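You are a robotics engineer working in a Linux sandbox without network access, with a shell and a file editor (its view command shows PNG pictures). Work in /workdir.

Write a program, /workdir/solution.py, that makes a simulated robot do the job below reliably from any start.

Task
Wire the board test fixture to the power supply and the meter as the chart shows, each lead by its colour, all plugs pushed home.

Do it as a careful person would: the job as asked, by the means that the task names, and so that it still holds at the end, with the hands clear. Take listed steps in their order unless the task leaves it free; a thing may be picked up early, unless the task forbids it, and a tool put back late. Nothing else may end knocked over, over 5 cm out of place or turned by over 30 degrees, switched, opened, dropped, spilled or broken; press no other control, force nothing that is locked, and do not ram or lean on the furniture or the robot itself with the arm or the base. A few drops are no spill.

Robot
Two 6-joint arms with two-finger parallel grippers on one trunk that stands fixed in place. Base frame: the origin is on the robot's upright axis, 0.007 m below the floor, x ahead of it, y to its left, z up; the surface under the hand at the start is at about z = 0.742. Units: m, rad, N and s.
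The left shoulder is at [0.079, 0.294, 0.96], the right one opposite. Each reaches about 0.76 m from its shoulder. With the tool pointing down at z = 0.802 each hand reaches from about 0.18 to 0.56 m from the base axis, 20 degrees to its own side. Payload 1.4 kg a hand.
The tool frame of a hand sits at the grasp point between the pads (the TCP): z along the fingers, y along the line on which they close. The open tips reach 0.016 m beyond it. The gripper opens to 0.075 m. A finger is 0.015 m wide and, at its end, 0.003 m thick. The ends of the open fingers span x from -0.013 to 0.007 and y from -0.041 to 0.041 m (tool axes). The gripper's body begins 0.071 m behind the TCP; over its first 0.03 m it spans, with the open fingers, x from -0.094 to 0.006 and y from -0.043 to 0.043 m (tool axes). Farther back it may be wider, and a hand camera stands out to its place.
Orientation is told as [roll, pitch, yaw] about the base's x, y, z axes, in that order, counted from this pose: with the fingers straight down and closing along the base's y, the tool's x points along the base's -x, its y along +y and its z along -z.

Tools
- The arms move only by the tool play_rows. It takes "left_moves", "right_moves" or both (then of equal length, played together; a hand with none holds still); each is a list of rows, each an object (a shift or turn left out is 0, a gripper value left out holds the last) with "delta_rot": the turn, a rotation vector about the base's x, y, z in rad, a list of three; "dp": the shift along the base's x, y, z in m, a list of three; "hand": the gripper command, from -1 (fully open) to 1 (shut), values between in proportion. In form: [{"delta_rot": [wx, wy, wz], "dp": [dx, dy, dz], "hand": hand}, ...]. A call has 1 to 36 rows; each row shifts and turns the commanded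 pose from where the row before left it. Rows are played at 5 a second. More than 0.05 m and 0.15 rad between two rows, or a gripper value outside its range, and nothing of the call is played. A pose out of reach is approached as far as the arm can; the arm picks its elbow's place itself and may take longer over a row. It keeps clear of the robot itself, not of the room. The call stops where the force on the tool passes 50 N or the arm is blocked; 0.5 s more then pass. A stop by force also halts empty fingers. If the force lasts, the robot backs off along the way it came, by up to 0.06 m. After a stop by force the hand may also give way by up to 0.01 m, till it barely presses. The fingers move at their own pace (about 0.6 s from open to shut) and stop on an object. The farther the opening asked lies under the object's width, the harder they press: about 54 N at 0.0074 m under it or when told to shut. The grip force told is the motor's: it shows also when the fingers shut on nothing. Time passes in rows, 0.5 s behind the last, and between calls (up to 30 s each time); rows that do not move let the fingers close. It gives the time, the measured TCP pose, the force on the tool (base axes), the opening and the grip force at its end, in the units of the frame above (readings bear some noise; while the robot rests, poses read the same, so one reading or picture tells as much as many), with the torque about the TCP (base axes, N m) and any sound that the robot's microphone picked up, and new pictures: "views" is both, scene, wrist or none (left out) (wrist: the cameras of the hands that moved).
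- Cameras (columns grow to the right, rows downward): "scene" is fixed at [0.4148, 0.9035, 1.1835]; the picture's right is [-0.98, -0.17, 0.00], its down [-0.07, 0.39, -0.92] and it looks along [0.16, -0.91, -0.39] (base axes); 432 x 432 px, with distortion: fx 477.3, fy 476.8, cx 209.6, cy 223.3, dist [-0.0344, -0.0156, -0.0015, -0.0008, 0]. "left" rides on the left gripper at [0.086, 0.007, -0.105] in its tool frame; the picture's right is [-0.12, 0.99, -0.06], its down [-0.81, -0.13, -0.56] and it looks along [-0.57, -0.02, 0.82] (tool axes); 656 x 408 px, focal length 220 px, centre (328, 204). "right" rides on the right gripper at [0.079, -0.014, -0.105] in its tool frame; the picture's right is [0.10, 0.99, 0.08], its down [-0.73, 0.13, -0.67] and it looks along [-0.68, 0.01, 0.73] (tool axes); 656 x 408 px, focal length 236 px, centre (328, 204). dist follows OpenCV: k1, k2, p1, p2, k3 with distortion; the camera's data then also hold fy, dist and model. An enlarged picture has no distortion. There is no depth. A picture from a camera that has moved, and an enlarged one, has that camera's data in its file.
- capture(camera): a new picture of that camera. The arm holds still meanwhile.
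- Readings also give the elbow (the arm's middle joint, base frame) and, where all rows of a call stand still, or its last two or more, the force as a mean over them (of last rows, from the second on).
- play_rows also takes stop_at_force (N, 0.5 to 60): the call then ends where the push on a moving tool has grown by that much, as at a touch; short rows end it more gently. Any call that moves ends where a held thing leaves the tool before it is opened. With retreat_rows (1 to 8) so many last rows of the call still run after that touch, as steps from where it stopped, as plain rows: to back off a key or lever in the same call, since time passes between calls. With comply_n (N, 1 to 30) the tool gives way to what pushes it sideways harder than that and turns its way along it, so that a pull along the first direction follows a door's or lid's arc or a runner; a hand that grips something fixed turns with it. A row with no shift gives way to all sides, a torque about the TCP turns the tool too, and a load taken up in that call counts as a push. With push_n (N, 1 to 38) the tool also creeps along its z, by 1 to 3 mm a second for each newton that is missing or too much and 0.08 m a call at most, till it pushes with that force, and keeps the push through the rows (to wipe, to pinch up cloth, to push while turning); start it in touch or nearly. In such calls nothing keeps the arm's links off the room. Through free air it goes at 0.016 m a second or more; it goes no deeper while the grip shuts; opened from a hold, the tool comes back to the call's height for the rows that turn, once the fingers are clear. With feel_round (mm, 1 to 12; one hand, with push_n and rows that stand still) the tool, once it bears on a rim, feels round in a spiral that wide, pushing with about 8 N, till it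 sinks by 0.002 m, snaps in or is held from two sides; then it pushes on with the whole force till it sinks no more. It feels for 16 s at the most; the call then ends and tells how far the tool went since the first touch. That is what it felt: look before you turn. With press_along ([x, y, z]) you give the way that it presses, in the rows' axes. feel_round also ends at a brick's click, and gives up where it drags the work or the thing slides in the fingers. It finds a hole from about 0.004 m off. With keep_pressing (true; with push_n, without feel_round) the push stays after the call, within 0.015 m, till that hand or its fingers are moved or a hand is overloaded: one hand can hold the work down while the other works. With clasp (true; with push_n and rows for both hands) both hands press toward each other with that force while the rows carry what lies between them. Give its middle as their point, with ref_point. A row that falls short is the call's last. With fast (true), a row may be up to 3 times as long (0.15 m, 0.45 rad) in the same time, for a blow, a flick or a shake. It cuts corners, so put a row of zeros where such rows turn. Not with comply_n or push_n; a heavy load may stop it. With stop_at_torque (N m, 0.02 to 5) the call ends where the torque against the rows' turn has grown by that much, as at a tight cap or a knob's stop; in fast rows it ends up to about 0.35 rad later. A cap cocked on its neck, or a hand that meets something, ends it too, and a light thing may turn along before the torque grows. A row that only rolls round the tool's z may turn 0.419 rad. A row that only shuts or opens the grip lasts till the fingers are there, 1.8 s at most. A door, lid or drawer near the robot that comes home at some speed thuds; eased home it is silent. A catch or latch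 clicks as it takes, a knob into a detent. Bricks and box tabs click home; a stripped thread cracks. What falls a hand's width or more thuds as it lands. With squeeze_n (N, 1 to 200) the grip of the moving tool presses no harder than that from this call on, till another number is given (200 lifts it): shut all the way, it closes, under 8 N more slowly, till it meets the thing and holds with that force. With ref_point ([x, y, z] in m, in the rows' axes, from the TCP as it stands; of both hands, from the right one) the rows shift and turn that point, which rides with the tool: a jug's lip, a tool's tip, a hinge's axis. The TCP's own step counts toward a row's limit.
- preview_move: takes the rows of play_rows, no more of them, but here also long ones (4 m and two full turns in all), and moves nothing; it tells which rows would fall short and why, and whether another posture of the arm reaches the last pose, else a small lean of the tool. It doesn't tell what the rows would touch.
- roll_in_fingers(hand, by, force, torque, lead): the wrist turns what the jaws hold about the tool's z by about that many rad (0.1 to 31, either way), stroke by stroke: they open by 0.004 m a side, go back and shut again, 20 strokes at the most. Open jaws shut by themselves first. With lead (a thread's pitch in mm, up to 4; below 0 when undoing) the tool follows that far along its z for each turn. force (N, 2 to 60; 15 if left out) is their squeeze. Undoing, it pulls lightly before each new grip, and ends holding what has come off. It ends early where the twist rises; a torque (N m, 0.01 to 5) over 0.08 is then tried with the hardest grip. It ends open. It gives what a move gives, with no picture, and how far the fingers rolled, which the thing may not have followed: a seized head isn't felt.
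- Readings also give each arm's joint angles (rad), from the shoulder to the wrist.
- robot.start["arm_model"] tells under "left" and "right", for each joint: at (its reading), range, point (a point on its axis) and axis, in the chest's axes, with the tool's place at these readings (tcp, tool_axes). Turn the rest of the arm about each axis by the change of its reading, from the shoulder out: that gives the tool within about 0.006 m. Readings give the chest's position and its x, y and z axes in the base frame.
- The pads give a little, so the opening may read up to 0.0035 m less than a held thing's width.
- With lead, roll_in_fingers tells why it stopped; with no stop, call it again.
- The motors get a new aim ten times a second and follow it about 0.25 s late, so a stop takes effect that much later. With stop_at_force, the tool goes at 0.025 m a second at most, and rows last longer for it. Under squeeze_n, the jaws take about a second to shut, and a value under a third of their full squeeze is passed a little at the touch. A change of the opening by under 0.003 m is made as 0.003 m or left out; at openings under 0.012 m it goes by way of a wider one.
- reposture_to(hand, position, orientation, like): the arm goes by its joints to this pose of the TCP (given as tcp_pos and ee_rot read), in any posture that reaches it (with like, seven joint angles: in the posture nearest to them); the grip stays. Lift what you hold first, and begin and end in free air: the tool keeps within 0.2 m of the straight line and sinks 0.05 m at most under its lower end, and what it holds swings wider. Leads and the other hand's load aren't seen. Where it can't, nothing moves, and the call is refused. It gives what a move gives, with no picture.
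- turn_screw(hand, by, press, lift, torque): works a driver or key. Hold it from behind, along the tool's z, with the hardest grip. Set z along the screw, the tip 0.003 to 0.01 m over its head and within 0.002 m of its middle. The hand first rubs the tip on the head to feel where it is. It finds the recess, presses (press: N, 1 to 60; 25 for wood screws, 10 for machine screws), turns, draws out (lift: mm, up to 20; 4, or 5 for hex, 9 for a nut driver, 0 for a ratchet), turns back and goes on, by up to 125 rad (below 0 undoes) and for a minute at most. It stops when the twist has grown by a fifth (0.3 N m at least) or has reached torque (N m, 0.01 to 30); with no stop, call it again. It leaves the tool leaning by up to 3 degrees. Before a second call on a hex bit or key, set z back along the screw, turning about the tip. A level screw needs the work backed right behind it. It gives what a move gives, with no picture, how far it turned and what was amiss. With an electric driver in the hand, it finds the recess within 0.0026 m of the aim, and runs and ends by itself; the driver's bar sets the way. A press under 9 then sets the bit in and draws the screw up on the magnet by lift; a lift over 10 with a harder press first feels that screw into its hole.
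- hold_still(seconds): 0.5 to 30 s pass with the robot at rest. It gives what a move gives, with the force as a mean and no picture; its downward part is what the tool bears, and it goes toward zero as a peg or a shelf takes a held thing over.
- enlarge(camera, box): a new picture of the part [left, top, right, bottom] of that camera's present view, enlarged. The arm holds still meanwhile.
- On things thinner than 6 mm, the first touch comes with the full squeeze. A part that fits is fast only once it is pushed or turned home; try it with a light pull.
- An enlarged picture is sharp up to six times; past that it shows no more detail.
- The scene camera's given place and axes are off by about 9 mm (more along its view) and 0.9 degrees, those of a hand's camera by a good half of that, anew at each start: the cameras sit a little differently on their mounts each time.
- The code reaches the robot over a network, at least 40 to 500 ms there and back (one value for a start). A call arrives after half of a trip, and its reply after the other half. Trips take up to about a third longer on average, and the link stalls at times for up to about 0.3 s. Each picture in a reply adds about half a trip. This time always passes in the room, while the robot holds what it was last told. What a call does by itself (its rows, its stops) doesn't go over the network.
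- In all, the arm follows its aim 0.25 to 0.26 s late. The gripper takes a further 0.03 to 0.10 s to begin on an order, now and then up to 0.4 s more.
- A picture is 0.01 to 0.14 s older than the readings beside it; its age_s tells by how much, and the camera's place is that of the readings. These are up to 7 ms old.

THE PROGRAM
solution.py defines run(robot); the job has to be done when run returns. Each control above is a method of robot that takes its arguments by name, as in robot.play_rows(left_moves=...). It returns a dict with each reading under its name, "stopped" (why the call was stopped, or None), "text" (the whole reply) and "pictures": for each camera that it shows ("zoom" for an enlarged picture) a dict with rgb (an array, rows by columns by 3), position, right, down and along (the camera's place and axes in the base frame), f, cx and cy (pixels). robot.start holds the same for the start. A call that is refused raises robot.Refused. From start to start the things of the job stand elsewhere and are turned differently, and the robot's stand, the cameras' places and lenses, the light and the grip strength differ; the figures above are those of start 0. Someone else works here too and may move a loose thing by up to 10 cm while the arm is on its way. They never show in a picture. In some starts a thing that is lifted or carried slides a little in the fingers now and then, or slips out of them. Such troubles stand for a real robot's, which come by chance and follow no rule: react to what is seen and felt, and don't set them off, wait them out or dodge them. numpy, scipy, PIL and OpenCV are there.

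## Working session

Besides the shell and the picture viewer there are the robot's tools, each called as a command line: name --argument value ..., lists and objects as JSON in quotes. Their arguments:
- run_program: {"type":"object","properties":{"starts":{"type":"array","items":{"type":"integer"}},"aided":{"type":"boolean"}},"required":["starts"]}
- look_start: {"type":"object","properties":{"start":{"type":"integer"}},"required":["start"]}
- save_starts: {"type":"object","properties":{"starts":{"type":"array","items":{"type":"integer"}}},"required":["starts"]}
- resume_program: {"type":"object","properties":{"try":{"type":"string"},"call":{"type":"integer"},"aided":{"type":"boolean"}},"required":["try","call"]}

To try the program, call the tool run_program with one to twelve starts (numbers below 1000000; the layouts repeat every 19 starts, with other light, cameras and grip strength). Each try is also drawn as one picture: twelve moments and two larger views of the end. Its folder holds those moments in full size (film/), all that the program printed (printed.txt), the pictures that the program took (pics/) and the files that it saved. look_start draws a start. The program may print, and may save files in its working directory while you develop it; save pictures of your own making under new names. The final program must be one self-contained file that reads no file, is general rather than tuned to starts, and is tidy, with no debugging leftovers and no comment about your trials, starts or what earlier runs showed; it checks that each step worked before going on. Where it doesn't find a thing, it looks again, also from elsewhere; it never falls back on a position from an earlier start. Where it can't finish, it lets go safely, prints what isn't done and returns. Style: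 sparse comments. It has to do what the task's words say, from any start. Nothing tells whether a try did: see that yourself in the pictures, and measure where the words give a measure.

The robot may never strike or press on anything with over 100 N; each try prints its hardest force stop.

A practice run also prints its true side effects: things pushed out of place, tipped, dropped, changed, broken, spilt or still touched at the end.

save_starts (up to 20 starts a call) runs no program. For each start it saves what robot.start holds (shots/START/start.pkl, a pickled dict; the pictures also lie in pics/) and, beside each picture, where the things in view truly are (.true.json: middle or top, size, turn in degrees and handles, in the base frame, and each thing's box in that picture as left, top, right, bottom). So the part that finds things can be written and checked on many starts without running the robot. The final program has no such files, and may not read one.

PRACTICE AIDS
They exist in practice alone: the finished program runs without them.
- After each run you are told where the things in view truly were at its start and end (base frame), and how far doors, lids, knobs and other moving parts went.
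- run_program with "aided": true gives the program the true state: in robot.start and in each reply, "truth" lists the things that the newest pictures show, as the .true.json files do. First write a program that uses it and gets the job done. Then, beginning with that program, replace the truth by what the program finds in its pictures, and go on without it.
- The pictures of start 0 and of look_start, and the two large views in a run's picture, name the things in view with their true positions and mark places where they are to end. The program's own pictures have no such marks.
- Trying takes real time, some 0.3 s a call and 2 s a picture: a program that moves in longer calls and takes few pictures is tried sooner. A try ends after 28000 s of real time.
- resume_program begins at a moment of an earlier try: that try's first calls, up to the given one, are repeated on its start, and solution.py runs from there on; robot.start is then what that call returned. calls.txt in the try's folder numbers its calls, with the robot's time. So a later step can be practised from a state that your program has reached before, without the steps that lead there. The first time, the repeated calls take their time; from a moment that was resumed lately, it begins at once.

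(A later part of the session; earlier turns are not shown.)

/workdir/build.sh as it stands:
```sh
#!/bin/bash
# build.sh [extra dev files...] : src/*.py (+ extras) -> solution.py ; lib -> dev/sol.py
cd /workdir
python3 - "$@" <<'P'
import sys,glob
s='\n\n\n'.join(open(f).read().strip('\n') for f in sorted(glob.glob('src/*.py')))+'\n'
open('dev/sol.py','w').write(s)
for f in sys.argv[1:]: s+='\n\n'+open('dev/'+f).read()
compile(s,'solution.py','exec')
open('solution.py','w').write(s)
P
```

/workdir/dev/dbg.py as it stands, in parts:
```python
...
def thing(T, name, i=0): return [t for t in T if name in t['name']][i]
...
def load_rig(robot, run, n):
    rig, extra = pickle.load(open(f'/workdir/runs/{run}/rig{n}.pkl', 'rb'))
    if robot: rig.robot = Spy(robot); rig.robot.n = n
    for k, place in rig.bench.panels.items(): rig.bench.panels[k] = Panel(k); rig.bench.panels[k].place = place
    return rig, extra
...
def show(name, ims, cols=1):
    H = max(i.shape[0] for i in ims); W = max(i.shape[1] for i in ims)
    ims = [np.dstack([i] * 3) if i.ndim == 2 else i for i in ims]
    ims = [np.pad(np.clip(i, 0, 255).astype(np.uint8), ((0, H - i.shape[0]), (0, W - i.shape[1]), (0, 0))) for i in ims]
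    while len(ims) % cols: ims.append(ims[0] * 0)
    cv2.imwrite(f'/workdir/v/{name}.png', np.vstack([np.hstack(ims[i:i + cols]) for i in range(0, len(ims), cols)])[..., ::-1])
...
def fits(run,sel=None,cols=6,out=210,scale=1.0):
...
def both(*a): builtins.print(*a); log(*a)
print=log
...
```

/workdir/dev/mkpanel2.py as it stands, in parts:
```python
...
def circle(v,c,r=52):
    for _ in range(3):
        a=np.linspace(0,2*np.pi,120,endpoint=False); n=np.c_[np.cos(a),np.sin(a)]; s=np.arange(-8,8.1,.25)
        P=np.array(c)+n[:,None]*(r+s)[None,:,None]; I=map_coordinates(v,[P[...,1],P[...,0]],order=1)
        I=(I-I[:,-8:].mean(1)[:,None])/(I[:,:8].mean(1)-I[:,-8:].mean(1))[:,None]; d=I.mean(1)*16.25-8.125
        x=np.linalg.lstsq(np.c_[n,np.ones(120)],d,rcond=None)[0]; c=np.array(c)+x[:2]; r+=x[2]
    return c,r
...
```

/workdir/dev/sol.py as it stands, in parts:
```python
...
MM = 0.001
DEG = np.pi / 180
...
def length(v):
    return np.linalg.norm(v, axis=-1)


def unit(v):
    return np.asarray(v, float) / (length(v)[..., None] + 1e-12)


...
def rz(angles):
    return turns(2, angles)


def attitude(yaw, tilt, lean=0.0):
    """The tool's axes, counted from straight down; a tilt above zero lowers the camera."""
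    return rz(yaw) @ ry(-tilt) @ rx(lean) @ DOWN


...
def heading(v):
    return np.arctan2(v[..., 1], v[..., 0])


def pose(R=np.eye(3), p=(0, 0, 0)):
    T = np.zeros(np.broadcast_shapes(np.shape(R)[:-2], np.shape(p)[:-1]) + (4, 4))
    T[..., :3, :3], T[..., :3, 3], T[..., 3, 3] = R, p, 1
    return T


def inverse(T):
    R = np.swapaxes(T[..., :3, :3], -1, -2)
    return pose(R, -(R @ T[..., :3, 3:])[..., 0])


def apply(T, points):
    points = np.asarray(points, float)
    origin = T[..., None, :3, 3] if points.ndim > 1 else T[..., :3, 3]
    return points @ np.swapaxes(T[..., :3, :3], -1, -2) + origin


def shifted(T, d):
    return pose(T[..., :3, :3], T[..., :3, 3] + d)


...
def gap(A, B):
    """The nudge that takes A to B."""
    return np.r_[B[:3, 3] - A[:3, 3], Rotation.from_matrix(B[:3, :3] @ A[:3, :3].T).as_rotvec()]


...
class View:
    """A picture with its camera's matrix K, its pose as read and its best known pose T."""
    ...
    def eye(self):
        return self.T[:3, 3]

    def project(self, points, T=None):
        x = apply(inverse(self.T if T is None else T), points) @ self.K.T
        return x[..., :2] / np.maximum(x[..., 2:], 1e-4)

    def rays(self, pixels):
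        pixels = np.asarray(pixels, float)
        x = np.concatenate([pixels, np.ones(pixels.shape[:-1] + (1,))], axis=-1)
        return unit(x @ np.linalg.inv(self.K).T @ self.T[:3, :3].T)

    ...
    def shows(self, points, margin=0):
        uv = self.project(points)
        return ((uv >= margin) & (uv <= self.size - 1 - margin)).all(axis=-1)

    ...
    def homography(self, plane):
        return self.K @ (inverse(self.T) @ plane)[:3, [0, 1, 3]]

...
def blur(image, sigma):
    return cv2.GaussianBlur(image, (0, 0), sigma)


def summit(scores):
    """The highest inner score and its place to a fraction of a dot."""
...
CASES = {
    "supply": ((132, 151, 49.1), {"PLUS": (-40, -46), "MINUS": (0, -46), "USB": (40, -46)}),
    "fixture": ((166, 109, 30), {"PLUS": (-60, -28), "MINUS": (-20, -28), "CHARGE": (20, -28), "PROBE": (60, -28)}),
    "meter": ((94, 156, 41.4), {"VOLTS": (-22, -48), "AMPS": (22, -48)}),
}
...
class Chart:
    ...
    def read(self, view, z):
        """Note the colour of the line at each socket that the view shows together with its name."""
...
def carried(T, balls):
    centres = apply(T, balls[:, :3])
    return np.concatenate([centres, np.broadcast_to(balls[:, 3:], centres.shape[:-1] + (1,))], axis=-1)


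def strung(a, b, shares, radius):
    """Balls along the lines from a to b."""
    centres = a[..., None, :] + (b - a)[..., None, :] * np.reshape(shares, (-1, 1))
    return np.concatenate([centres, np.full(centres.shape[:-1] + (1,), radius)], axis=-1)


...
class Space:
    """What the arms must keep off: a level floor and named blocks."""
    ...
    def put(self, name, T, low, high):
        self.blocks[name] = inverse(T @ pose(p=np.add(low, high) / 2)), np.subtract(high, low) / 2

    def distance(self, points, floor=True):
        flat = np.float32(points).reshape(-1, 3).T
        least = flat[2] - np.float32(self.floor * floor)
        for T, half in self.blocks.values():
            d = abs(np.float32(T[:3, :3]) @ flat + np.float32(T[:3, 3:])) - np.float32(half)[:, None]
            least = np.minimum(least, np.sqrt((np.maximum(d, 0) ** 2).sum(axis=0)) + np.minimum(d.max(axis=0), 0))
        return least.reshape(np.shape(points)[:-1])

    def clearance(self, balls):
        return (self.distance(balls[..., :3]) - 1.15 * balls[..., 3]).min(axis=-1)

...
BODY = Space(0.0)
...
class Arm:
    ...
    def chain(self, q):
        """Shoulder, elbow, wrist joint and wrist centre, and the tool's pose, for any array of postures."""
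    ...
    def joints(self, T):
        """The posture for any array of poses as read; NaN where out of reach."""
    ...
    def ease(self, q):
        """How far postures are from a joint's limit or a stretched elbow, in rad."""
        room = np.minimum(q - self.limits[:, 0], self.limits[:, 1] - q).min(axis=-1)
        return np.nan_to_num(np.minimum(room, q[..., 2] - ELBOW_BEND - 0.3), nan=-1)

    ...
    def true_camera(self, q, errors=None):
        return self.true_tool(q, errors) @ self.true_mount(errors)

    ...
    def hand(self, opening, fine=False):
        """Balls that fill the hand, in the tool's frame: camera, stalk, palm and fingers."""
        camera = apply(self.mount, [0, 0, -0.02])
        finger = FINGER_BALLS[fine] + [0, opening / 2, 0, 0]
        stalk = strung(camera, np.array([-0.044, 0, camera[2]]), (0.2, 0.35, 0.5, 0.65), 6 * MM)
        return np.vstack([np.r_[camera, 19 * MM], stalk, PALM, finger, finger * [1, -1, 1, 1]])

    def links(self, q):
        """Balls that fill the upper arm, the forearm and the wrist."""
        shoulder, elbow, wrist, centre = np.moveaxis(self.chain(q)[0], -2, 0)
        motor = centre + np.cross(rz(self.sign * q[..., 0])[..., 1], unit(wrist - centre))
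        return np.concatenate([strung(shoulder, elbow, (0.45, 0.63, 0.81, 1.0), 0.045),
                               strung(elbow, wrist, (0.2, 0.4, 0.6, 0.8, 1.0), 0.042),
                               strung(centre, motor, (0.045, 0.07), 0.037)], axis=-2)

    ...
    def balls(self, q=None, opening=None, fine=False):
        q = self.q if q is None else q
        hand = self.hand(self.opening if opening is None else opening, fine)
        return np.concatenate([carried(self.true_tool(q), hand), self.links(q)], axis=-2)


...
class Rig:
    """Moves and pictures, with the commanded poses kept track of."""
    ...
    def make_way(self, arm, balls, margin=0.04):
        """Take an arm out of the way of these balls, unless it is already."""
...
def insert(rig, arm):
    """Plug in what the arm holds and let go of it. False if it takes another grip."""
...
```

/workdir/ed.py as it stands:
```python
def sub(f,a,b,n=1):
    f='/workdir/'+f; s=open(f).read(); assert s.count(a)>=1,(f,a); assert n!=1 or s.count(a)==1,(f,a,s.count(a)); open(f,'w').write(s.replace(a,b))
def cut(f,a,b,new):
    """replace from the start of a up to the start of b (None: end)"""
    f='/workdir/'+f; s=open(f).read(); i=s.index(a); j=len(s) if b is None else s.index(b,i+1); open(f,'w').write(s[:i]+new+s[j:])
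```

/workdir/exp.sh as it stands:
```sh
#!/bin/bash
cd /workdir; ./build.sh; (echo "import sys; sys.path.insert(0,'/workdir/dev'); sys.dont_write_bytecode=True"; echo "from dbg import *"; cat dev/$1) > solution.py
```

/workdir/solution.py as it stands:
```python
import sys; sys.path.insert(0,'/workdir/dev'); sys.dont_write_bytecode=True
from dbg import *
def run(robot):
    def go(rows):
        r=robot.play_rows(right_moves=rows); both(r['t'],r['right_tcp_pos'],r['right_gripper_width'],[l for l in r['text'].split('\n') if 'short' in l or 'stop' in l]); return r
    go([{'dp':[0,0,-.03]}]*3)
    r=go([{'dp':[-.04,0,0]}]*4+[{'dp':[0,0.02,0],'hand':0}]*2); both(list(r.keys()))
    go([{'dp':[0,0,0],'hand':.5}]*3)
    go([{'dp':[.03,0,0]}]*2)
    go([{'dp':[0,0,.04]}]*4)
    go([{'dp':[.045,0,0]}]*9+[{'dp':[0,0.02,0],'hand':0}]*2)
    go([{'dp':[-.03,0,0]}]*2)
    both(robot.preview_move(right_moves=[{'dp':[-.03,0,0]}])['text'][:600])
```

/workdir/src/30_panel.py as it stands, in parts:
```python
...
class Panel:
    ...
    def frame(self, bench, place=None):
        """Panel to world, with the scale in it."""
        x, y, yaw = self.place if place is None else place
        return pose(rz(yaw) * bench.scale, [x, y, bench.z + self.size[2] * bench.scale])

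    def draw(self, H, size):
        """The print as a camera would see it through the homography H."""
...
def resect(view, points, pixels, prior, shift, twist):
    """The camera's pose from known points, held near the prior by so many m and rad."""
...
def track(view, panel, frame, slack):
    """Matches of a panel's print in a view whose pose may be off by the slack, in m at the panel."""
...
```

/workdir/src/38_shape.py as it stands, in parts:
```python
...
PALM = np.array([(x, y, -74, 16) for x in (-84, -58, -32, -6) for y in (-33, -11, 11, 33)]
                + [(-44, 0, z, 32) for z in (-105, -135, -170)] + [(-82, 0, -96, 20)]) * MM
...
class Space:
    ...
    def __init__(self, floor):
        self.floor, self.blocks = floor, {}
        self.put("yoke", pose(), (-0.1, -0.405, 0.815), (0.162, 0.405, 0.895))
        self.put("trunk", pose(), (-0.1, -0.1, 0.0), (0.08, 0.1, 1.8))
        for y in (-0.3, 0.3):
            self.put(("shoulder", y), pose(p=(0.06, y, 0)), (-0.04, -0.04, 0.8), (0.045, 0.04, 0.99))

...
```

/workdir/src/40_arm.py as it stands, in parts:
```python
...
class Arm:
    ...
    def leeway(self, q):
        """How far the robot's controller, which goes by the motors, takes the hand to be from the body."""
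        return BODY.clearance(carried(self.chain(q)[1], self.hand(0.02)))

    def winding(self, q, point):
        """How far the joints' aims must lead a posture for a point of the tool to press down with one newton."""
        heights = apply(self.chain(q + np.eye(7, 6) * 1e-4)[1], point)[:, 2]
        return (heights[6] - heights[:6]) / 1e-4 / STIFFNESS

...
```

View /workdir/v/a.png

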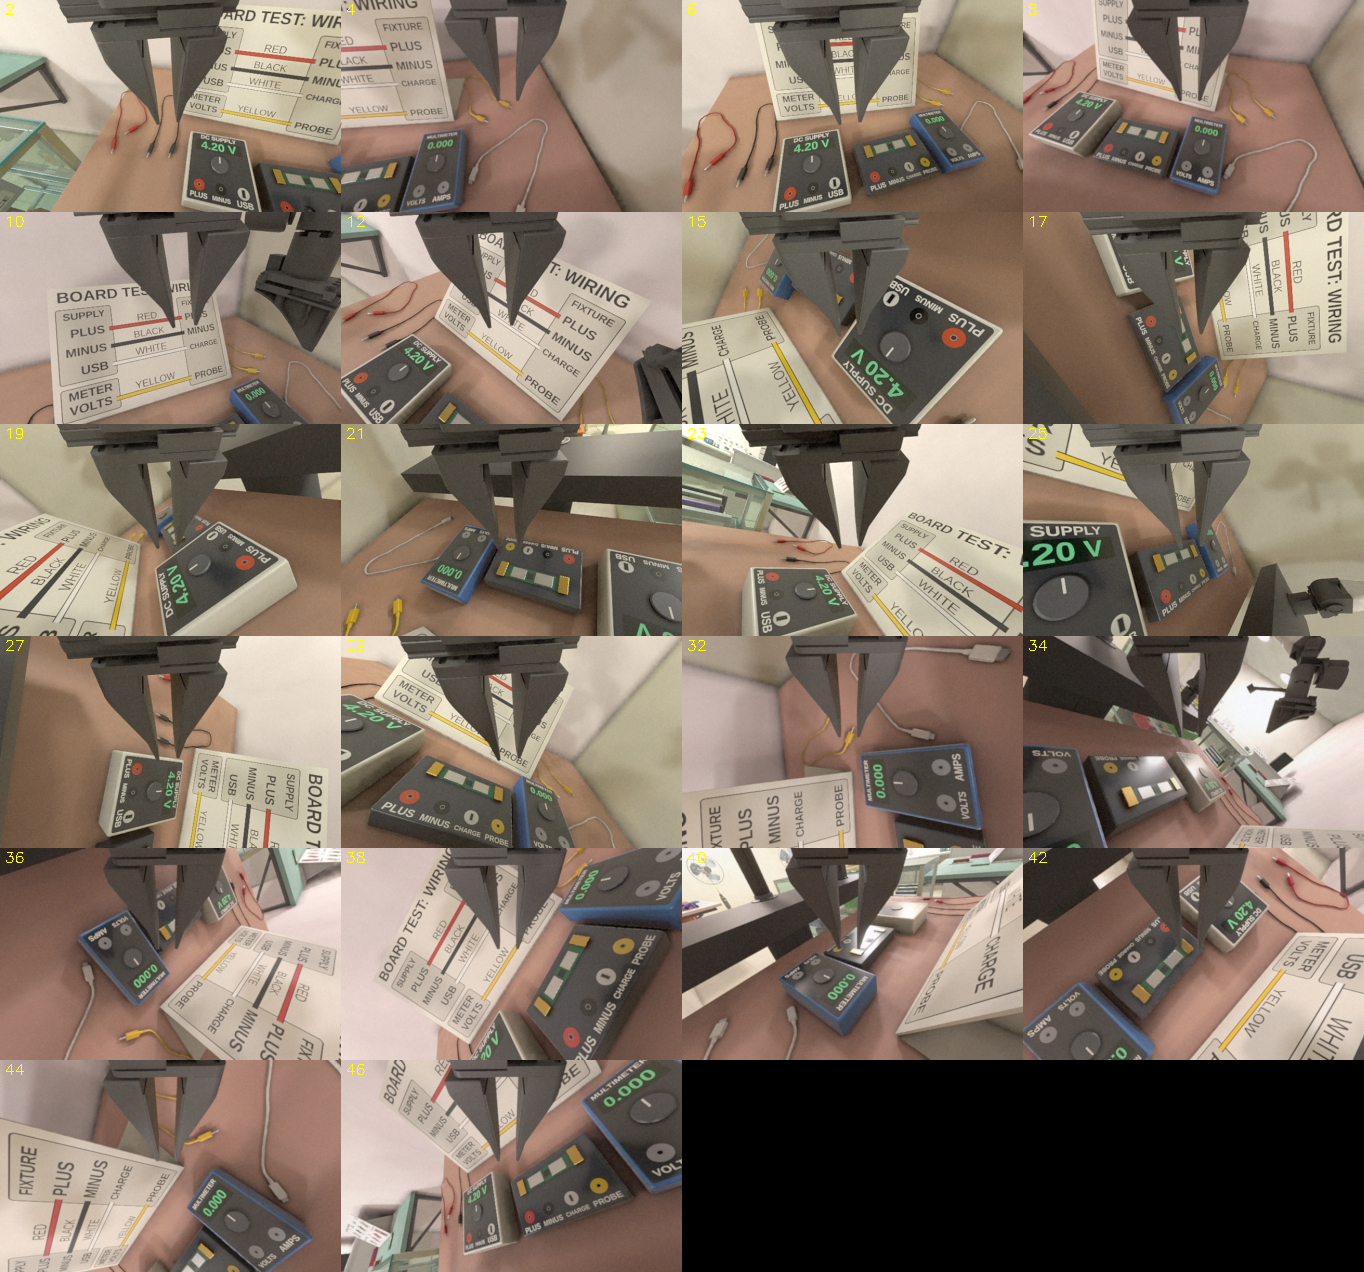

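```bash
cd /workdir && cat >> dev/dbg.py <<'E'
import json
def picmap(run):
    calls=[l.split() for l in open(f'/workdir/runs/{run}/calls.txt') if l[:1].isdigit()]
    pc=[int(c[0]) for c in calls if c[3] in('enlarge','capture')]
    fs=sorted([f for f in glob.glob(f'/workdir/runs/{run}/pics/*.png') if '/000_' not in f],key=lambda f:int(f.split('/')[-1].split('_')[0]))
    return dict(zip(pc[-len(fs):],fs[-len(pc):]))
def rig_before(run,call):
    ns=sorted(int(f.split('rig')[-1][:-4]) for f in glob.glob(f'/workdir/runs/{run}/rig*.pkl')); return load_rig(None,run,max([n for n in ns if n<=call] or ns[:1]))[0]
def view_of(run,call,rig,side=None):
    f=picmap(run)[call]; d=json.load(open(f[:-4]+'.json')); d['rgb']=cv2.imread(f)[...,::-1].copy(); return d
E
cd dev; python3 -c "
from dbg import *
d=view_of('025_start5',21,None); d.pop('rgb'); print(d)
d=view_of('025_start5',575,None); d.pop('rgb'); print(d)
"
```

```text
{'position': [0.451, 0.026, 1.0202], 'right': [0.2536, -0.9557, 0.1498], 'down': [-0.7744, -0.1076, 0.6236], 'along': [-0.5797, -0.2742, -0.7673], 'f': 267.4, 'cx': 328.0, 'cy': 204.0, 'age_s': 0.038}
{'position': [0.3369, -0.0523, 0.8425], 'right': [-0.9465, -0.322, -0.0222], 'down': [-0.0698, 0.1369, 0.9882], 'along': [-0.3152, 0.9368, -0.152], 'f': 720.6, 'cx': 303.8, 'cy': 410.7, 'age_s': 0.032}
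```

```bash
cd /workdir && python3 - <<'E'
from ed import *
cut('dev/dbg.py','def view_of',None,'''def view_of(run,call,rig=None,side=None):
    rig=rig or rig_before(run,call)
    f=picmap(run)[call]; d=json.load(open(f[:-4]+'.json')); d['rgb']=cv2.imread(f)[...,::-1].copy(); v=View(d)
    side=side or ('left' if 'left' in f else 'right' if 'right' in f else None)
    arms=[a for a in rig.arms if a.side==side] or sorted(rig.arms,key=lambda a:(a.ease(a.joints(v.read@inverse(a.mount)))<0,not a.plug))
    a=v.arm=arms[0]; v.q=a.joints(v.read@inverse(a.mount)); v.T=a.true_camera(v.q); v.balls=a.balls(v.q,fine=True); return v
''')
E
cd dev; cat > t.py <<'E'
from dbg import *
ims=[]
for c in (21,40,34,42):
    v=view_of('025_start5',c); im=np.uint8((v.rgb/255.)**.55*255)
    for n,(T,h) in BODY.blocks.items():
        for a in range(3):
            for s in itertools.product((-1,1),repeat=2):
                p=np.insert(np.tile(s,(150,1))*1.,a,np.linspace(-1,1,150),axis=1)*h
                P=apply(inverse(T),p); P=P[v.shows(P)]
                for u in np.int32(v.project(P)): im[u[1],u[0]]=(0,255,0)
    ims.append(im[::-1,::-1])
show('a',ims,2)
E
python3 t.py
```

```text
(no output)
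```

View /workdir/v/a.png

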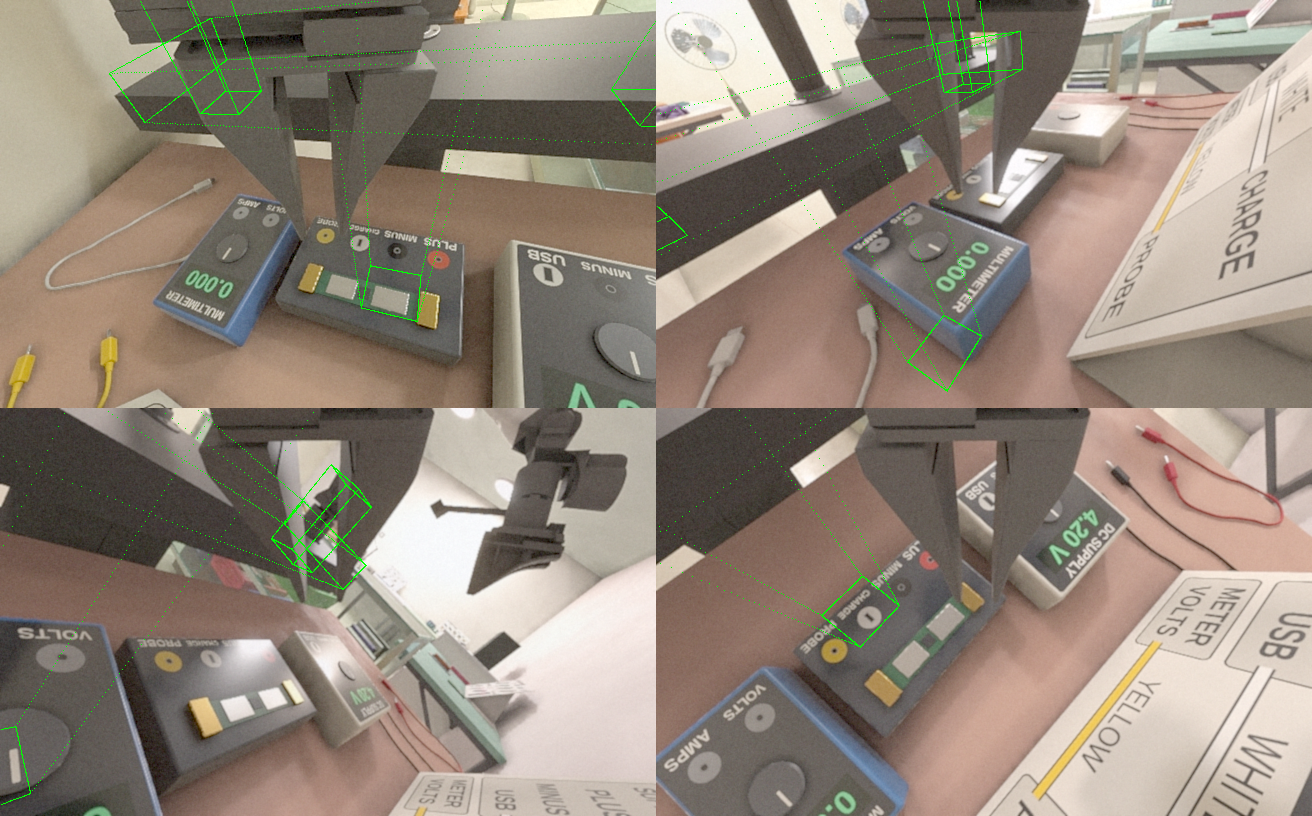

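```bash
cd /workdir/dev; cat > t.py <<'E'
from dbg import *
V={c:view_of('025_start5',c) for c in (21,40,34)}
for nm,obs in (('top',{21:[(118,96),(650,99)],40:[(0,172),(224,97)],34:[(120,0),(285,152)]}),('bot',{21:[(143,123),(650,161)],40:[(0,283),(244,147)],34:[(0,29),(290,177)]})):
    A=[];b=[]
    for c,ps in obs.items():
        for p in ps:
            d=V[c].rays([655-p[0],407-p[1]]); n=unit(np.array([d[2],-d[0]])); A.append(n); b.append(n@V[c].eye[[0,2]])
    x=np.linalg.lstsq(np.array(A),np.array(b),rcond=None)[0]; print(nm,x,np.array(A)@x-b)
    d=V[21].rays([655-obs[21][0][0],407-obs[21][0][1]]); print(V[21].eye+d*(x[0]-V[21].eye[0])/d[0])
E
python3 t.py
cat > x1.py <<'E'
def run(robot):
    rig=Rig(robot); rng=np.random.default_rng(1); out=[]; L,R=rig.arms
    rig.space.floor=.8; rig.make_way(L,np.array([[.3,0,.9,.25]]),.2)
    t0=time.time()
    while len(out)<700 and time.time()-t0<240:
        p=rng.uniform((.12,-.5,.74),(.34,.2,.9)); T=pose(attitude(heading(p-R.shoulder)+rng.uniform(-2.2,2.2),rng.uniform(-.7,1.),rng.uniform(-.7,.7)),p); q=R.joints(T)
        if R.ease(q)<.05: continue
        B=np.vstack([carried(T,R.hand(R.opening)),R.links(q)])
        if abs(BODY.clearance(B))>.04: continue
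        d=gap(R.aim,T); r=robot.preview_move(right_moves=[{'dp':d[:3].tolist(),'delta_rot':d[3:].tolist()}]); out.append((q,r['text']))
    pickle.dump((out,R,L),open('prev.pkl','wb')); both(len(out),time.time()-t0); both(*[o[1][:250] for o in out[:5]],sep='\n') if 0 else [both(o[1][:300]) for o in out[:5]]
E
cd ..; ./exp.sh x1.py
```

```text
top [0.236  0.8855] [-0.0102 -0.01   -0.0021  0.0029 -0.0083  0.0275]
[ 0.236  -0.3035  0.897 ]
bot [0.1833 0.8123] [-0.0118  0.0013  0.0076  0.0089 -0.0203  0.0142]
[ 0.1833 -0.3764  0.8265]
```

run_program --starts '[0]' --aided true

```text
start 0: the program ran to its end; ended at 195 s after 701 calls; force stops 0; side effects: none; picture: runs/027_start0/film.png
truly, at the start (base frame, m): red test lead middle [0.563, 0.362, 0.746]; red plug middle [0.45, 0.423, 0.748], turned 48.0 degrees; red plug middle [0.47, 0.46, 0.747], turned 56.0 degrees; black test lead middle [0.557, 0.379, 0.745]; black plug middle [0.448, 0.303, 0.747], turned 111.0 degrees; black plug middle [0.43, 0.343, 0.747], turned 114.0 degrees; white test lead middle [0.588, -0.203, 0.76]; white plug middle [0.505, -0.279, 0.746], turned 151.0 degrees; white plug middle [0.488, -0.27, 0.749], turned 141.0 degrees; yellow test lead middle [0.565, -0.321, 0.745]; yellow plug middle [0.497, -0.435, 0.747], turned 131.0 degrees; yellow plug middle [0.473, -0.411, 0.747], turned 155.0 degrees; bench meter middle [0.517, -0.15, 0.765], turned -102.0 degrees; bench power supply middle [0.573, 0.218, 0.769], turned -86.0 degrees; board test fixture middle [0.526, 0.024, 0.761], turned -93.0 degrees
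truly, at the end (base frame, m): red test lead middle [0.563, 0.362, 0.746]; red plug middle [0.45, 0.423, 0.748], turned 48.0 degrees; red plug middle [0.47, 0.46, 0.747], turned 56.0 degrees; black test lead middle [0.557, 0.379, 0.745]; black plug middle [0.448, 0.303, 0.747], turned 111.0 degrees; black plug middle [0.43, 0.343, 0.747], turned 114.0 degrees; white test lead middle [0.588, -0.203, 0.76]; white plug middle [0.505, -0.279, 0.746], turned 151.0 degrees; white plug middle [0.488, -0.27, 0.749], turned 141.0 degrees; yellow test lead middle [0.565, -0.321, 0.745]; yellow plug middle [0.497, -0.435, 0.747], turned 131.0 degrees; yellow plug middle [0.473, -0.411, 0.747], turned 155.0 degrees; bench meter middle [0.517, -0.15, 0.765], turned -102.0 degrees; board test fixture middle [0.526, 0.024, 0.761], turned -93.0 degrees
700 154.77985525131226
every row is in reach
every row is in reach
every row is in reach
right hand would fall short: row 1 (row 1: the arm would meet the robot's body; short by 0.219 m and 0.419 rad; no clear posture reaches the last pose from here; it does with the tool turned by [-0.087, 0.175, -0.157] rad about the base axes)
every row is in reach
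```

```bash
cd /workdir/dev; cat > t.py <<'E'
from dbg import *
import re,collections
from scipy.optimize import differential_evolution
out,R,L=pickle.load(open('/workdir/runs/027_start0/prev.pkl','rb'))
for k,n in collections.Counter(re.sub(r'[-\d.]+','#',t)[:190] for q,t in out).most_common(): print(n,k)
D=[(q,'in reach' in t) for q,t in out if 'in reach' in t or 'no clear posture' in t]
q=np.array([d[0] for d in D]); ok=np.array([d[1] for d in D])
B=np.concatenate([carried(R.chain(q)[1],R.hand(R.opening)),R.links(q)],axis=1); print(B.shape,ok.mean())
grp=np.r_[0,[1]*4,[2]*16,[3]*4,[4]*40,[5]*11]
def clear(x):
    s=Space(0); s.put('yoke',pose(),(-.1,-x[3],x[1]),(x[0],x[3],x[2]))
    d=s.distance(B[...,:3])-B[...,3]-np.r_[x[4:8],0,x[8]][grp]; return d
def f(x):
    d=clear(x).min(1); return np.log1p(np.log1p(np.exp(np.where(ok,-d,d)/.002))).sum()
x0=[.162,.815,.895,.405,0,0,0,0,0]; print(f(x0))
r=differential_evolution(f,[(.1,.22),(.72,.84),(.82,.92),(.35,.46)]+[(-.02,.03)]*5,maxiter=60,popsize=10,seed=0,tol=1e-3); print(r.x,r.fun)
d=clear(r.x); m=d.min(1); g=grp[d.argmin(1)]
print('ok but neg',[(round(a*1e3),b) for a,b in zip(m[ok&(m<0)],g[ok&(m<0)].tolist())]); print('bad but pos',[(round(a*1e3),b) for a,b in zip(m[~ok&(m>0)],g[~ok&(m>0)].tolist())]); print(np.bincount(g[~ok]))
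E
python3 t.py
```

```text
475 every row is in reach
108 right hand would fall short: row # (row #: the arm would meet the robot's body; short by # m and # rad; no clear posture reaches the last pose from here)
95 right hand would fall short: row # (row #: the arm would meet the robot's body; short by # m and # rad; no clear posture reaches the last pose from here; it does with the tool turned by [#, 
21 right hand would fall short: row # (row #: the arm would meet the robot's body; short by # m and # rad; another posture of the arm reaches the last pose)
1 right hand would fall short: row # (row #: joint # at its end (# is at the shoulder); short by # m and # rad; no clear posture reaches the last pose from here)
(679, 76, 4) 0.6995581737849779
183.60285234709804
[ 0.1669  0.7812  0.8585  0.4413 -0.0185  0.0204 -0.0143 -0.0179 -0.02  ] 38.63291184241862
ok but neg [(-2, 4), (-2, 4), (-1, 4), (-4, 4), (-21, 1), (-1, 1), (-3, 4), (0, 4), (-3, 0), (-4, 4), (-3, 4), (-23, 4), (-1, 3), (-5, 0)]
bad but pos [(2, 3), (1, 1), (0, 4), (5, 1), (16, 1), (2, 1), (3, 0), (2, 1), (1, 1), (1, 4), (1, 4), (2, 4), (6, 1)]
[  2  52   1   4 143   2]
```

```bash
cd /workdir/dev; cat > t.py <<'E'
from dbg import *
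from scipy.optimize import differential_evolution
out,R,L=pickle.load(open('/workdir/runs/027_start0/prev.pkl','rb'))
D=[(q,'in reach' in t) for q,t in out if 'in reach' in t or ('no clear posture' in t and 'body' in t)]
q=np.array([d[0] for d in D]); ok=np.array([d[1] for d in D]); T=R.chain(q)[1]
B=np.concatenate([carried(T,R.hand(R.opening)[5:]),R.links(q)],axis=1)
grp=np.r_[0,[1]*6,[2]*16,[3]*4,[4]*40,[5]*11]; print(R.mount[:3,3])
def clear(x):
    s=Space(0); s.put('yoke',pose(),(-.1,-x[3],x[1]),(x[0],x[3],x[2]))
    s.put('trunk',pose(),(-.1,-.15,0),(x[13],.15,.8))
    cam=apply(R.mount,[0,0,-x[9]]); C=np.vstack([np.r_[cam,0],strung(cam,np.array([x[10],0,x[11]]),np.linspace(.15,1,6),0)])
    A=np.concatenate([carried(T,C),B],axis=1)
    return s.distance(A[...,:3])-A[...,3]-np.r_[x[4:8],x[12],x[8]][grp]
def f(x):
    d=clear(x).min(1); return np.log1p(np.log1p(np.exp(np.where(ok,-d,d)/.001))).sum()
r=differential_evolution(f,[(.13,.18),(.76,.82),(.82,.87),(.39,.46),(0,.04),(0,.04)]+[(-.02,.03)]*3+[(-.01,.04),(-.06,0),(-.2,-.08),(-.005,.025),(0,.16)],maxiter=150,popsize=8,seed=0,tol=1e-3); print(r.x,r.fun)
d=clear(r.x); m=d.min(1); g=grp[d.argmin(1)]
print('ok but neg',[(round(a*1e3),b) for a,b in zip(m[ok&(m<0)],g[ok&(m<0)].tolist())]); print('bad but pos',[(round(a*1e3),b) for a,b in zip(m[~ok&(m>0)],g[~ok&(m>0)].tolist())]); print(np.bincount(g[~ok]))
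E
python3 t.py 2>&1 | grep -v Warn
```

```text
[ 0.0782 -0.0134 -0.1057]
[ 0.1545  0.7974  0.8458  0.441   0.0276  0.0233  0.0015  0.0077 -0.0064  0.0119 -0.0144 -0.0815  0.0135  0.158 ] 15.056233601929854
ok but neg [(0, 4), (-3, 4), (-1, 0), (-1, 0), (-1, 4), (-4, 4)]
bad but pos [(0, 4), (1, 4), (0, 4), (1, 4), (3, 0)]
[ 43  10   3   4 143]
```

```bash
cd /workdir; ls shots | tr '\n' ' '; ls runs | tr '\n' ' '; cd dev; cat > t.py <<'E'
from dbg import *
for s in range(19):
    T={}
    for f in glob.glob(f'/workdir/shots/{s}/**/*.true.json',recursive=True):
        j=json.load(open(f)); j=j if isinstance(j,list) else j.get('things',j)
        for t in j: T[t['name'],tuple(np.round(t['centre'],2))]=t
    T=list(T.values()); o=[]
    for n,ks in (('supply',('PLUS','USB')),('fixture',('PLUS','PROBE')),('meter',('VOLTS',))):
        try: t=thing(T,n)
        except: o+=['?']; continue
        for k in ks: o.append('%.2f,%.2f'%tuple(np.array(t['centre'][:2])+rz(t['yaw']*DEG)[:2,:2]@CASES[n][1][k]*MM))
    print(s,' '.join(o),'|',' '.join(t['name'][0]+'%.2f,%.2f'%tuple(t['centre'][:2]) for t in sorted(T,key=lambda t:t['name']) if 'plug' in t['name']))
E
python3 t.py
```

```text
0 1 10 11 12 13 14 15 16 17 18 2 3 4 5 6 7 8 9 002_start1 003_start10 004_start12 005_start13 005_start5 006_start12 007_start12 008_start10 009_start10 010_start10 011_start10 012_start10 013_start10 014_start10 015_start10 016_start10 017_start10 018_start19 018_start21 019_start19 019_start21 020_start19 020_start21 020_start29 020_start30 020_start33 020_start35 021_start21 021_start22 021_start25 021_start30 021_start33 021_start36 022_start25 023_start25 024_start23 025_start23 025_start5 026_start0 027_start0 0 0.52,0.25 0.53,0.17 0.50,0.09 0.49,-0.03 0.47,-0.12 | b0.45,0.30 b0.43,0.34 r0.45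,0.42 r0.47,0.46 w0.51,-0.28 w0.49,-0.27 y0.50,-0.43 y0.47,-0.41
1 0.34,0.16 0.35,0.08 0.33,0.01 0.31,-0.11 0.37,-0.21 | b0.38,0.26 b0.39,0.30 r0.50,0.32 r0.54,0.32 w0.28,-0.31 w0.27,-0.27 y0.27,-0.43 y0.32,-0.33
2 0.35,0.16 0.35,0.08 0.33,-0.01 0.34,-0.13 0.28,-0.23 | b0.27,0.14 b0.26,0.20 r0.33,0.24 r0.23,0.28 w0.48,-0.28 w0.47,-0.22 y0.35,-0.44 y0.32,-0.46
3 0.50,0.22 0.50,0.14 0.49,0.05 0.48,-0.07 0.49,-0.16 | b0.53,0.28 b0.60,0.34 r0.38,0.30 r0.39,0.34 w0.37,-0.33 w0.35,-0.29 y0.50,-0.44 y0.44,-0.36
4 0.36,0.25 0.35,0.18 0.31,0.09 0.30,-0.03 0.31,-0.12 | b0.38,0.39 b0.41,0.38 r0.24,0.43 r0.29,0.45 w0.28,-0.28 w0.29,-0.24 y0.42,-0.33 y0.41,-0.31
5 0.31,0.23 0.30,0.15 0.30,0.07 0.29,-0.05 0.29,-0.12 | b0.40,0.29 b0.39,0.35 r0.45,0.41 r0.39,0.45 w0.22,-0.29 w0.31,-0.21 y0.50,-0.32 y0.46,-0.24
6 0.33,0.17 0.33,0.09 0.31,0.01 0.31,-0.11 0.31,-0.19 | b0.21,0.27 b0.25,0.25 r0.24,0.33 r0.24,0.35 w0.20,-0.38 w0.26,-0.32 y0.28,-0.39 y0.37,-0.34
7 0.39,0.25 0.38,0.17 0.35,0.07 0.34,-0.05 0.33,-0.14 | b0.47,0.33 b0.48,0.38 r0.30,0.29 r0.25,0.35 w0.43,-0.35 w0.47,-0.25 y0.47,-0.41 y0.43,-0.37
8 0.45,0.23 0.46,0.15 0.44,0.06 0.48,-0.05 0.50,-0.13 | b0.46,0.40 b0.39,0.42 r0.33,0.28 r0.34,0.35 w0.47,-0.32 w0.48,-0.28 y0.49,-0.37 y0.53,-0.40
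9 0.52,0.23 0.50,0.15 0.47,0.04 0.46,-0.08 0.53,-0.15 | b0.43,0.20 b0.41,0.22 r0.39,0.34 r0.39,0.39 w0.54,-0.30 w0.59,-0.28 y0.33,-0.36 y0.33,-0.33
10 0.27,0.24 0.27,0.16 0.31,0.07 0.30,-0.05 0.24,-0.14 | b0.35,0.31 b0.28,0.37 r0.21,0.41 w0.30,-0.31 w0.32,-0.27 y0.29,-0.40 y0.29,-0.36
11 0.41,-0.17 0.33,-0.19 0.23,-0.26 0.15,-0.35 0.11,-0.43 | b0.50,-0.22 b0.55,-0.18 r0.42,-0.04 r0.50,0.02
12 0.37,0.24 0.37,0.16 0.37,0.06 0.37,-0.06 0.34,-0.14 | b0.50,0.28 b0.49,0.37 r0.21,0.27 r0.27,0.37 w0.40,-0.37 w0.36,-0.29 y0.47,-0.45 y0.51,-0.40
13 0.29,0.20 0.29,0.12 0.31,0.03 0.31,-0.09 0.33,-0.18 | b0.28,0.25 b0.25,0.31 r0.34,0.39 r0.25,0.44 w0.24,-0.36 w0.24,-0.31 y0.39,-0.43 y0.38,-0.34
14 0.49,0.23 0.49,0.15 0.49,0.05 0.51,-0.06 0.53,-0.17 | b0.46,0.28 b0.51,0.28 r0.48,0.38 r0.50,0.41 w0.40,-0.28 w0.46,-0.23 y0.55,-0.42 y0.51,-0.46
15 0.52,0.22 0.53,0.14 0.47,0.06 0.49,-0.06 0.45,-0.17 | b0.41,0.17 b0.38,0.25 r0.53,0.37 r0.52,0.46 w0.38,-0.33 w0.40,-0.28 y0.58,-0.38 y0.57,-0.34
16 0.31,0.27 0.30,0.19 0.32,0.09 0.31,-0.03 0.34,-0.12 | b0.49,0.31 b0.51,0.32 r0.43,0.40 r0.42,0.49 w0.23,-0.32 w0.25,-0.25 y0.36,-0.39 y0.38,-0.37
17 0.33,0.29 0.33,0.21 0.28,0.11 0.28,-0.01 0.28,-0.10 | b0.42,0.36 b0.45,0.43 w0.21,-0.22 y0.38,-0.37 y0.42,-0.35
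18 0.32,0.23 0.34,0.16 0.34,0.06 0.37,-0.05 0.32,-0.14 | b0.25,0.25 b0.23,0.39 r0.28,0.41 r0.31,0.43 w0.32,-0.37 w0.36,-0.31 y0.41,-0.44 y0.36,-0.41
```

```bash
cd /workdir && python3 - <<'E'
from ed import *
sub('src/38_shape.py','(-0.1, -0.405, 0.815), (0.162, 0.405, 0.895)','(-0.1, -0.44, 0.795), (0.156, 0.44, 0.848)')
cut('src/40_arm.py','        return BODY.clearance(carried','\n\n    def winding','''        hand = self.hand(0.025)
        balls = carried(self.chain(q)[1], np.vstack([hand, strung(hand[0, :3], PALM[13, :3], (0.3, 0.6), 9 * MM)]))
        return (BODY.distance(balls[..., :3]) - np.maximum(balls[..., 3] * 0.75 + 15 * MM, balls[..., 3] + 8 * MM)).min(axis=-1)''')
open('src/30_panel.py','a').write('''

def edge_field(image, faint):
    slopes = np.dstack([cv2.Sobel(image, -1, 1, 0), cv2.Sobel(image, -1, 0, 1)])
    return slopes / np.sqrt(blur((slopes ** 2).sum(axis=2), 1.5) + faint ** 2)[..., None]


def register(view, panel, frame, centre, slack):
    """Match the print round a point by its edges, much of which may be hidden.

    Returns how clearly the best match stands out, the share of the edges that it shows and the pixel of the point.
    """
    expected, gain = view.project(centre), view.f / length(centre - view.eye)
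    reach, (rows, columns) = int(slack * gain), np.indices(view.grey.shape)
    near = 1 / (1 + ((columns - expected[0]) ** 2 + (rows - expected[1]) ** 2) / (0.03 * gain) ** 2) ** 2
    model = np.float32(edge_field(panel.draw(view.homography(frame), tuple(view.size)), 0.3) * near[..., None])
    image = np.pad(edge_field(blur(view.grey, 0.7), 12), ((reach, reach), (reach, reach), (0, 0)))
    scores = cv2.matchTemplate(image, model, cv2.TM_CCORR) / np.float32((model ** 2).sum() + 1)
    best, at = summit(scores)
    cv2.circle(scores, np.int32(at), int(2.5 * MM * gain) + 1, 0, -1)
    return best / (scores.max() + 0.02), best, expected + at - reach
''')
E
./build.sh; cd dev; cat > t.py <<'E'
from dbg import *
ims=[]
for run,sock,side,calls in (('025_start5',('fixture','CHARGE'),'right',[111,115,116,118,119,121]),('025_start5',('fixture','CHARGE'),'left',[114]),('025_start5',('fixture','PROBE'),'left',[368,369]),('025_start5',('fixture','PLUS'),'right',[575,576,635,636,643,644])):
  for c in calls:
    rig=rig_before(run,c); v=view_of(run,c,rig,side); p=rig.bench.panels[sock[0]]; F=p.frame(rig.bench); C=apply(F,p.sockets[sock[1]]); t=time.time()
    r,s,px=register(v,p,F,C,.012); t=time.time()-t; g=v.f/length(C-v.eye)
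    pts,pix=track(v,p,F,.01); ref=(v.project(C,resect(v,apply(F,pts),pix,v.T,2*MM,.008)[0])-px)/g*1e3 if len(pts)>=3 else None
    wrong=[register(v,p,shifted(F,d),C+d,.012)[:2] for d in np.array([(.03,0,0),(0,.04,0),(-.02,.02,0)])]
    print(c,round(r,2),round(s,2),((px-v.project(C))/g*1e3).round(1),len(pts),ref,round(t,2),np.round(wrong,2).tolist())
E
python3 t.py
```

```text
111 3.61 1.8 [-0.2  0.1] 8 [-0.0643  0.1225] 0.05 [[0.99, 0.11], [1.01, 0.25], [1.06, 0.15]]
115 3.51 1.58 [-0.2  0.2] 3 [-0.0637  0.1074] 0.04 [[0.99, 0.12], [1.0, 0.27], [0.93, 0.15]]
116 2.96 1.53 [-0.3  0.3] 5 [-0.1021  0.0117] 0.04 [[0.9, 0.11], [0.99, 0.29], [0.0, 0.0]]
118 3.09 1.26 [-1.7 -0. ] 0 None 0.04 [[1.04, 0.13], [0.96, 0.21], [0.93, 0.17]]
119 2.73 1.19 [-1.7 -0.1] 0 None 0.05 [[0.86, 0.11], [1.01, 0.25], [0.92, 0.22]]
121 3.09 1.28 [-1.4 -0. ] 0 None 0.05 [[0.95, 0.1], [1.19, 0.22], [0.9, 0.15]]
114 3.95 1.6 [ 0.4 -1.2] 8 [-0.0671  0.0328] 0.04 [[0.96, 0.15], [0.94, 0.17], [0.99, 0.21]]
368 3.08 1.29 [-1.1  0.8] 0 None 0.05 [[0.91, 0.16], [1.13, 0.38], [0.0, 0.0]]
369 3.17 1.3 [-1.1  0.8] 0 None 0.04 [[1.09, 0.21], [1.3, 0.5], [0.0, 0.0]]
575 2.82 0.79 [-1.3 -1.3] 0 None 0.04 [[1.3, 0.31], [1.14, 0.24], [1.08, 0.24]]
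576 2.35 0.85 [-1.6 -1.2] 0 None 0.04 [[1.23, 0.35], [0.0, 0.0], [1.15, 0.26]]
635 4.53 1.49 [ 0.7 -0.2] 0 None 0.04 [[0.87, 0.12], [1.25, 0.31], [0.96, 0.27]]
636 4.11 1.58 [ 0.7 -0.2] 3 [-0.0638  0.1824] 0.05 [[0.91, 0.15], [1.17, 0.28], [1.0, 0.3]]
643 4.76 1.55 [ 1.3 -0.2] 3 [-0.0604  0.1708] 0.04 [[0.91, 0.13], [0.94, 0.28], [1.2, 0.32]]
644 3.77 1.58 [ 1.3 -0.2] 4 [-0.0324  0.068 ] 0.05 [[1.03, 0.17], [1.08, 0.32], [0.93, 0.27]]
```

```bash
cd /workdir/dev && python3 -c "
from dbg import *
fits('025_start23', range(41,57), 6, 225)
"
```

```text
(no output)
```

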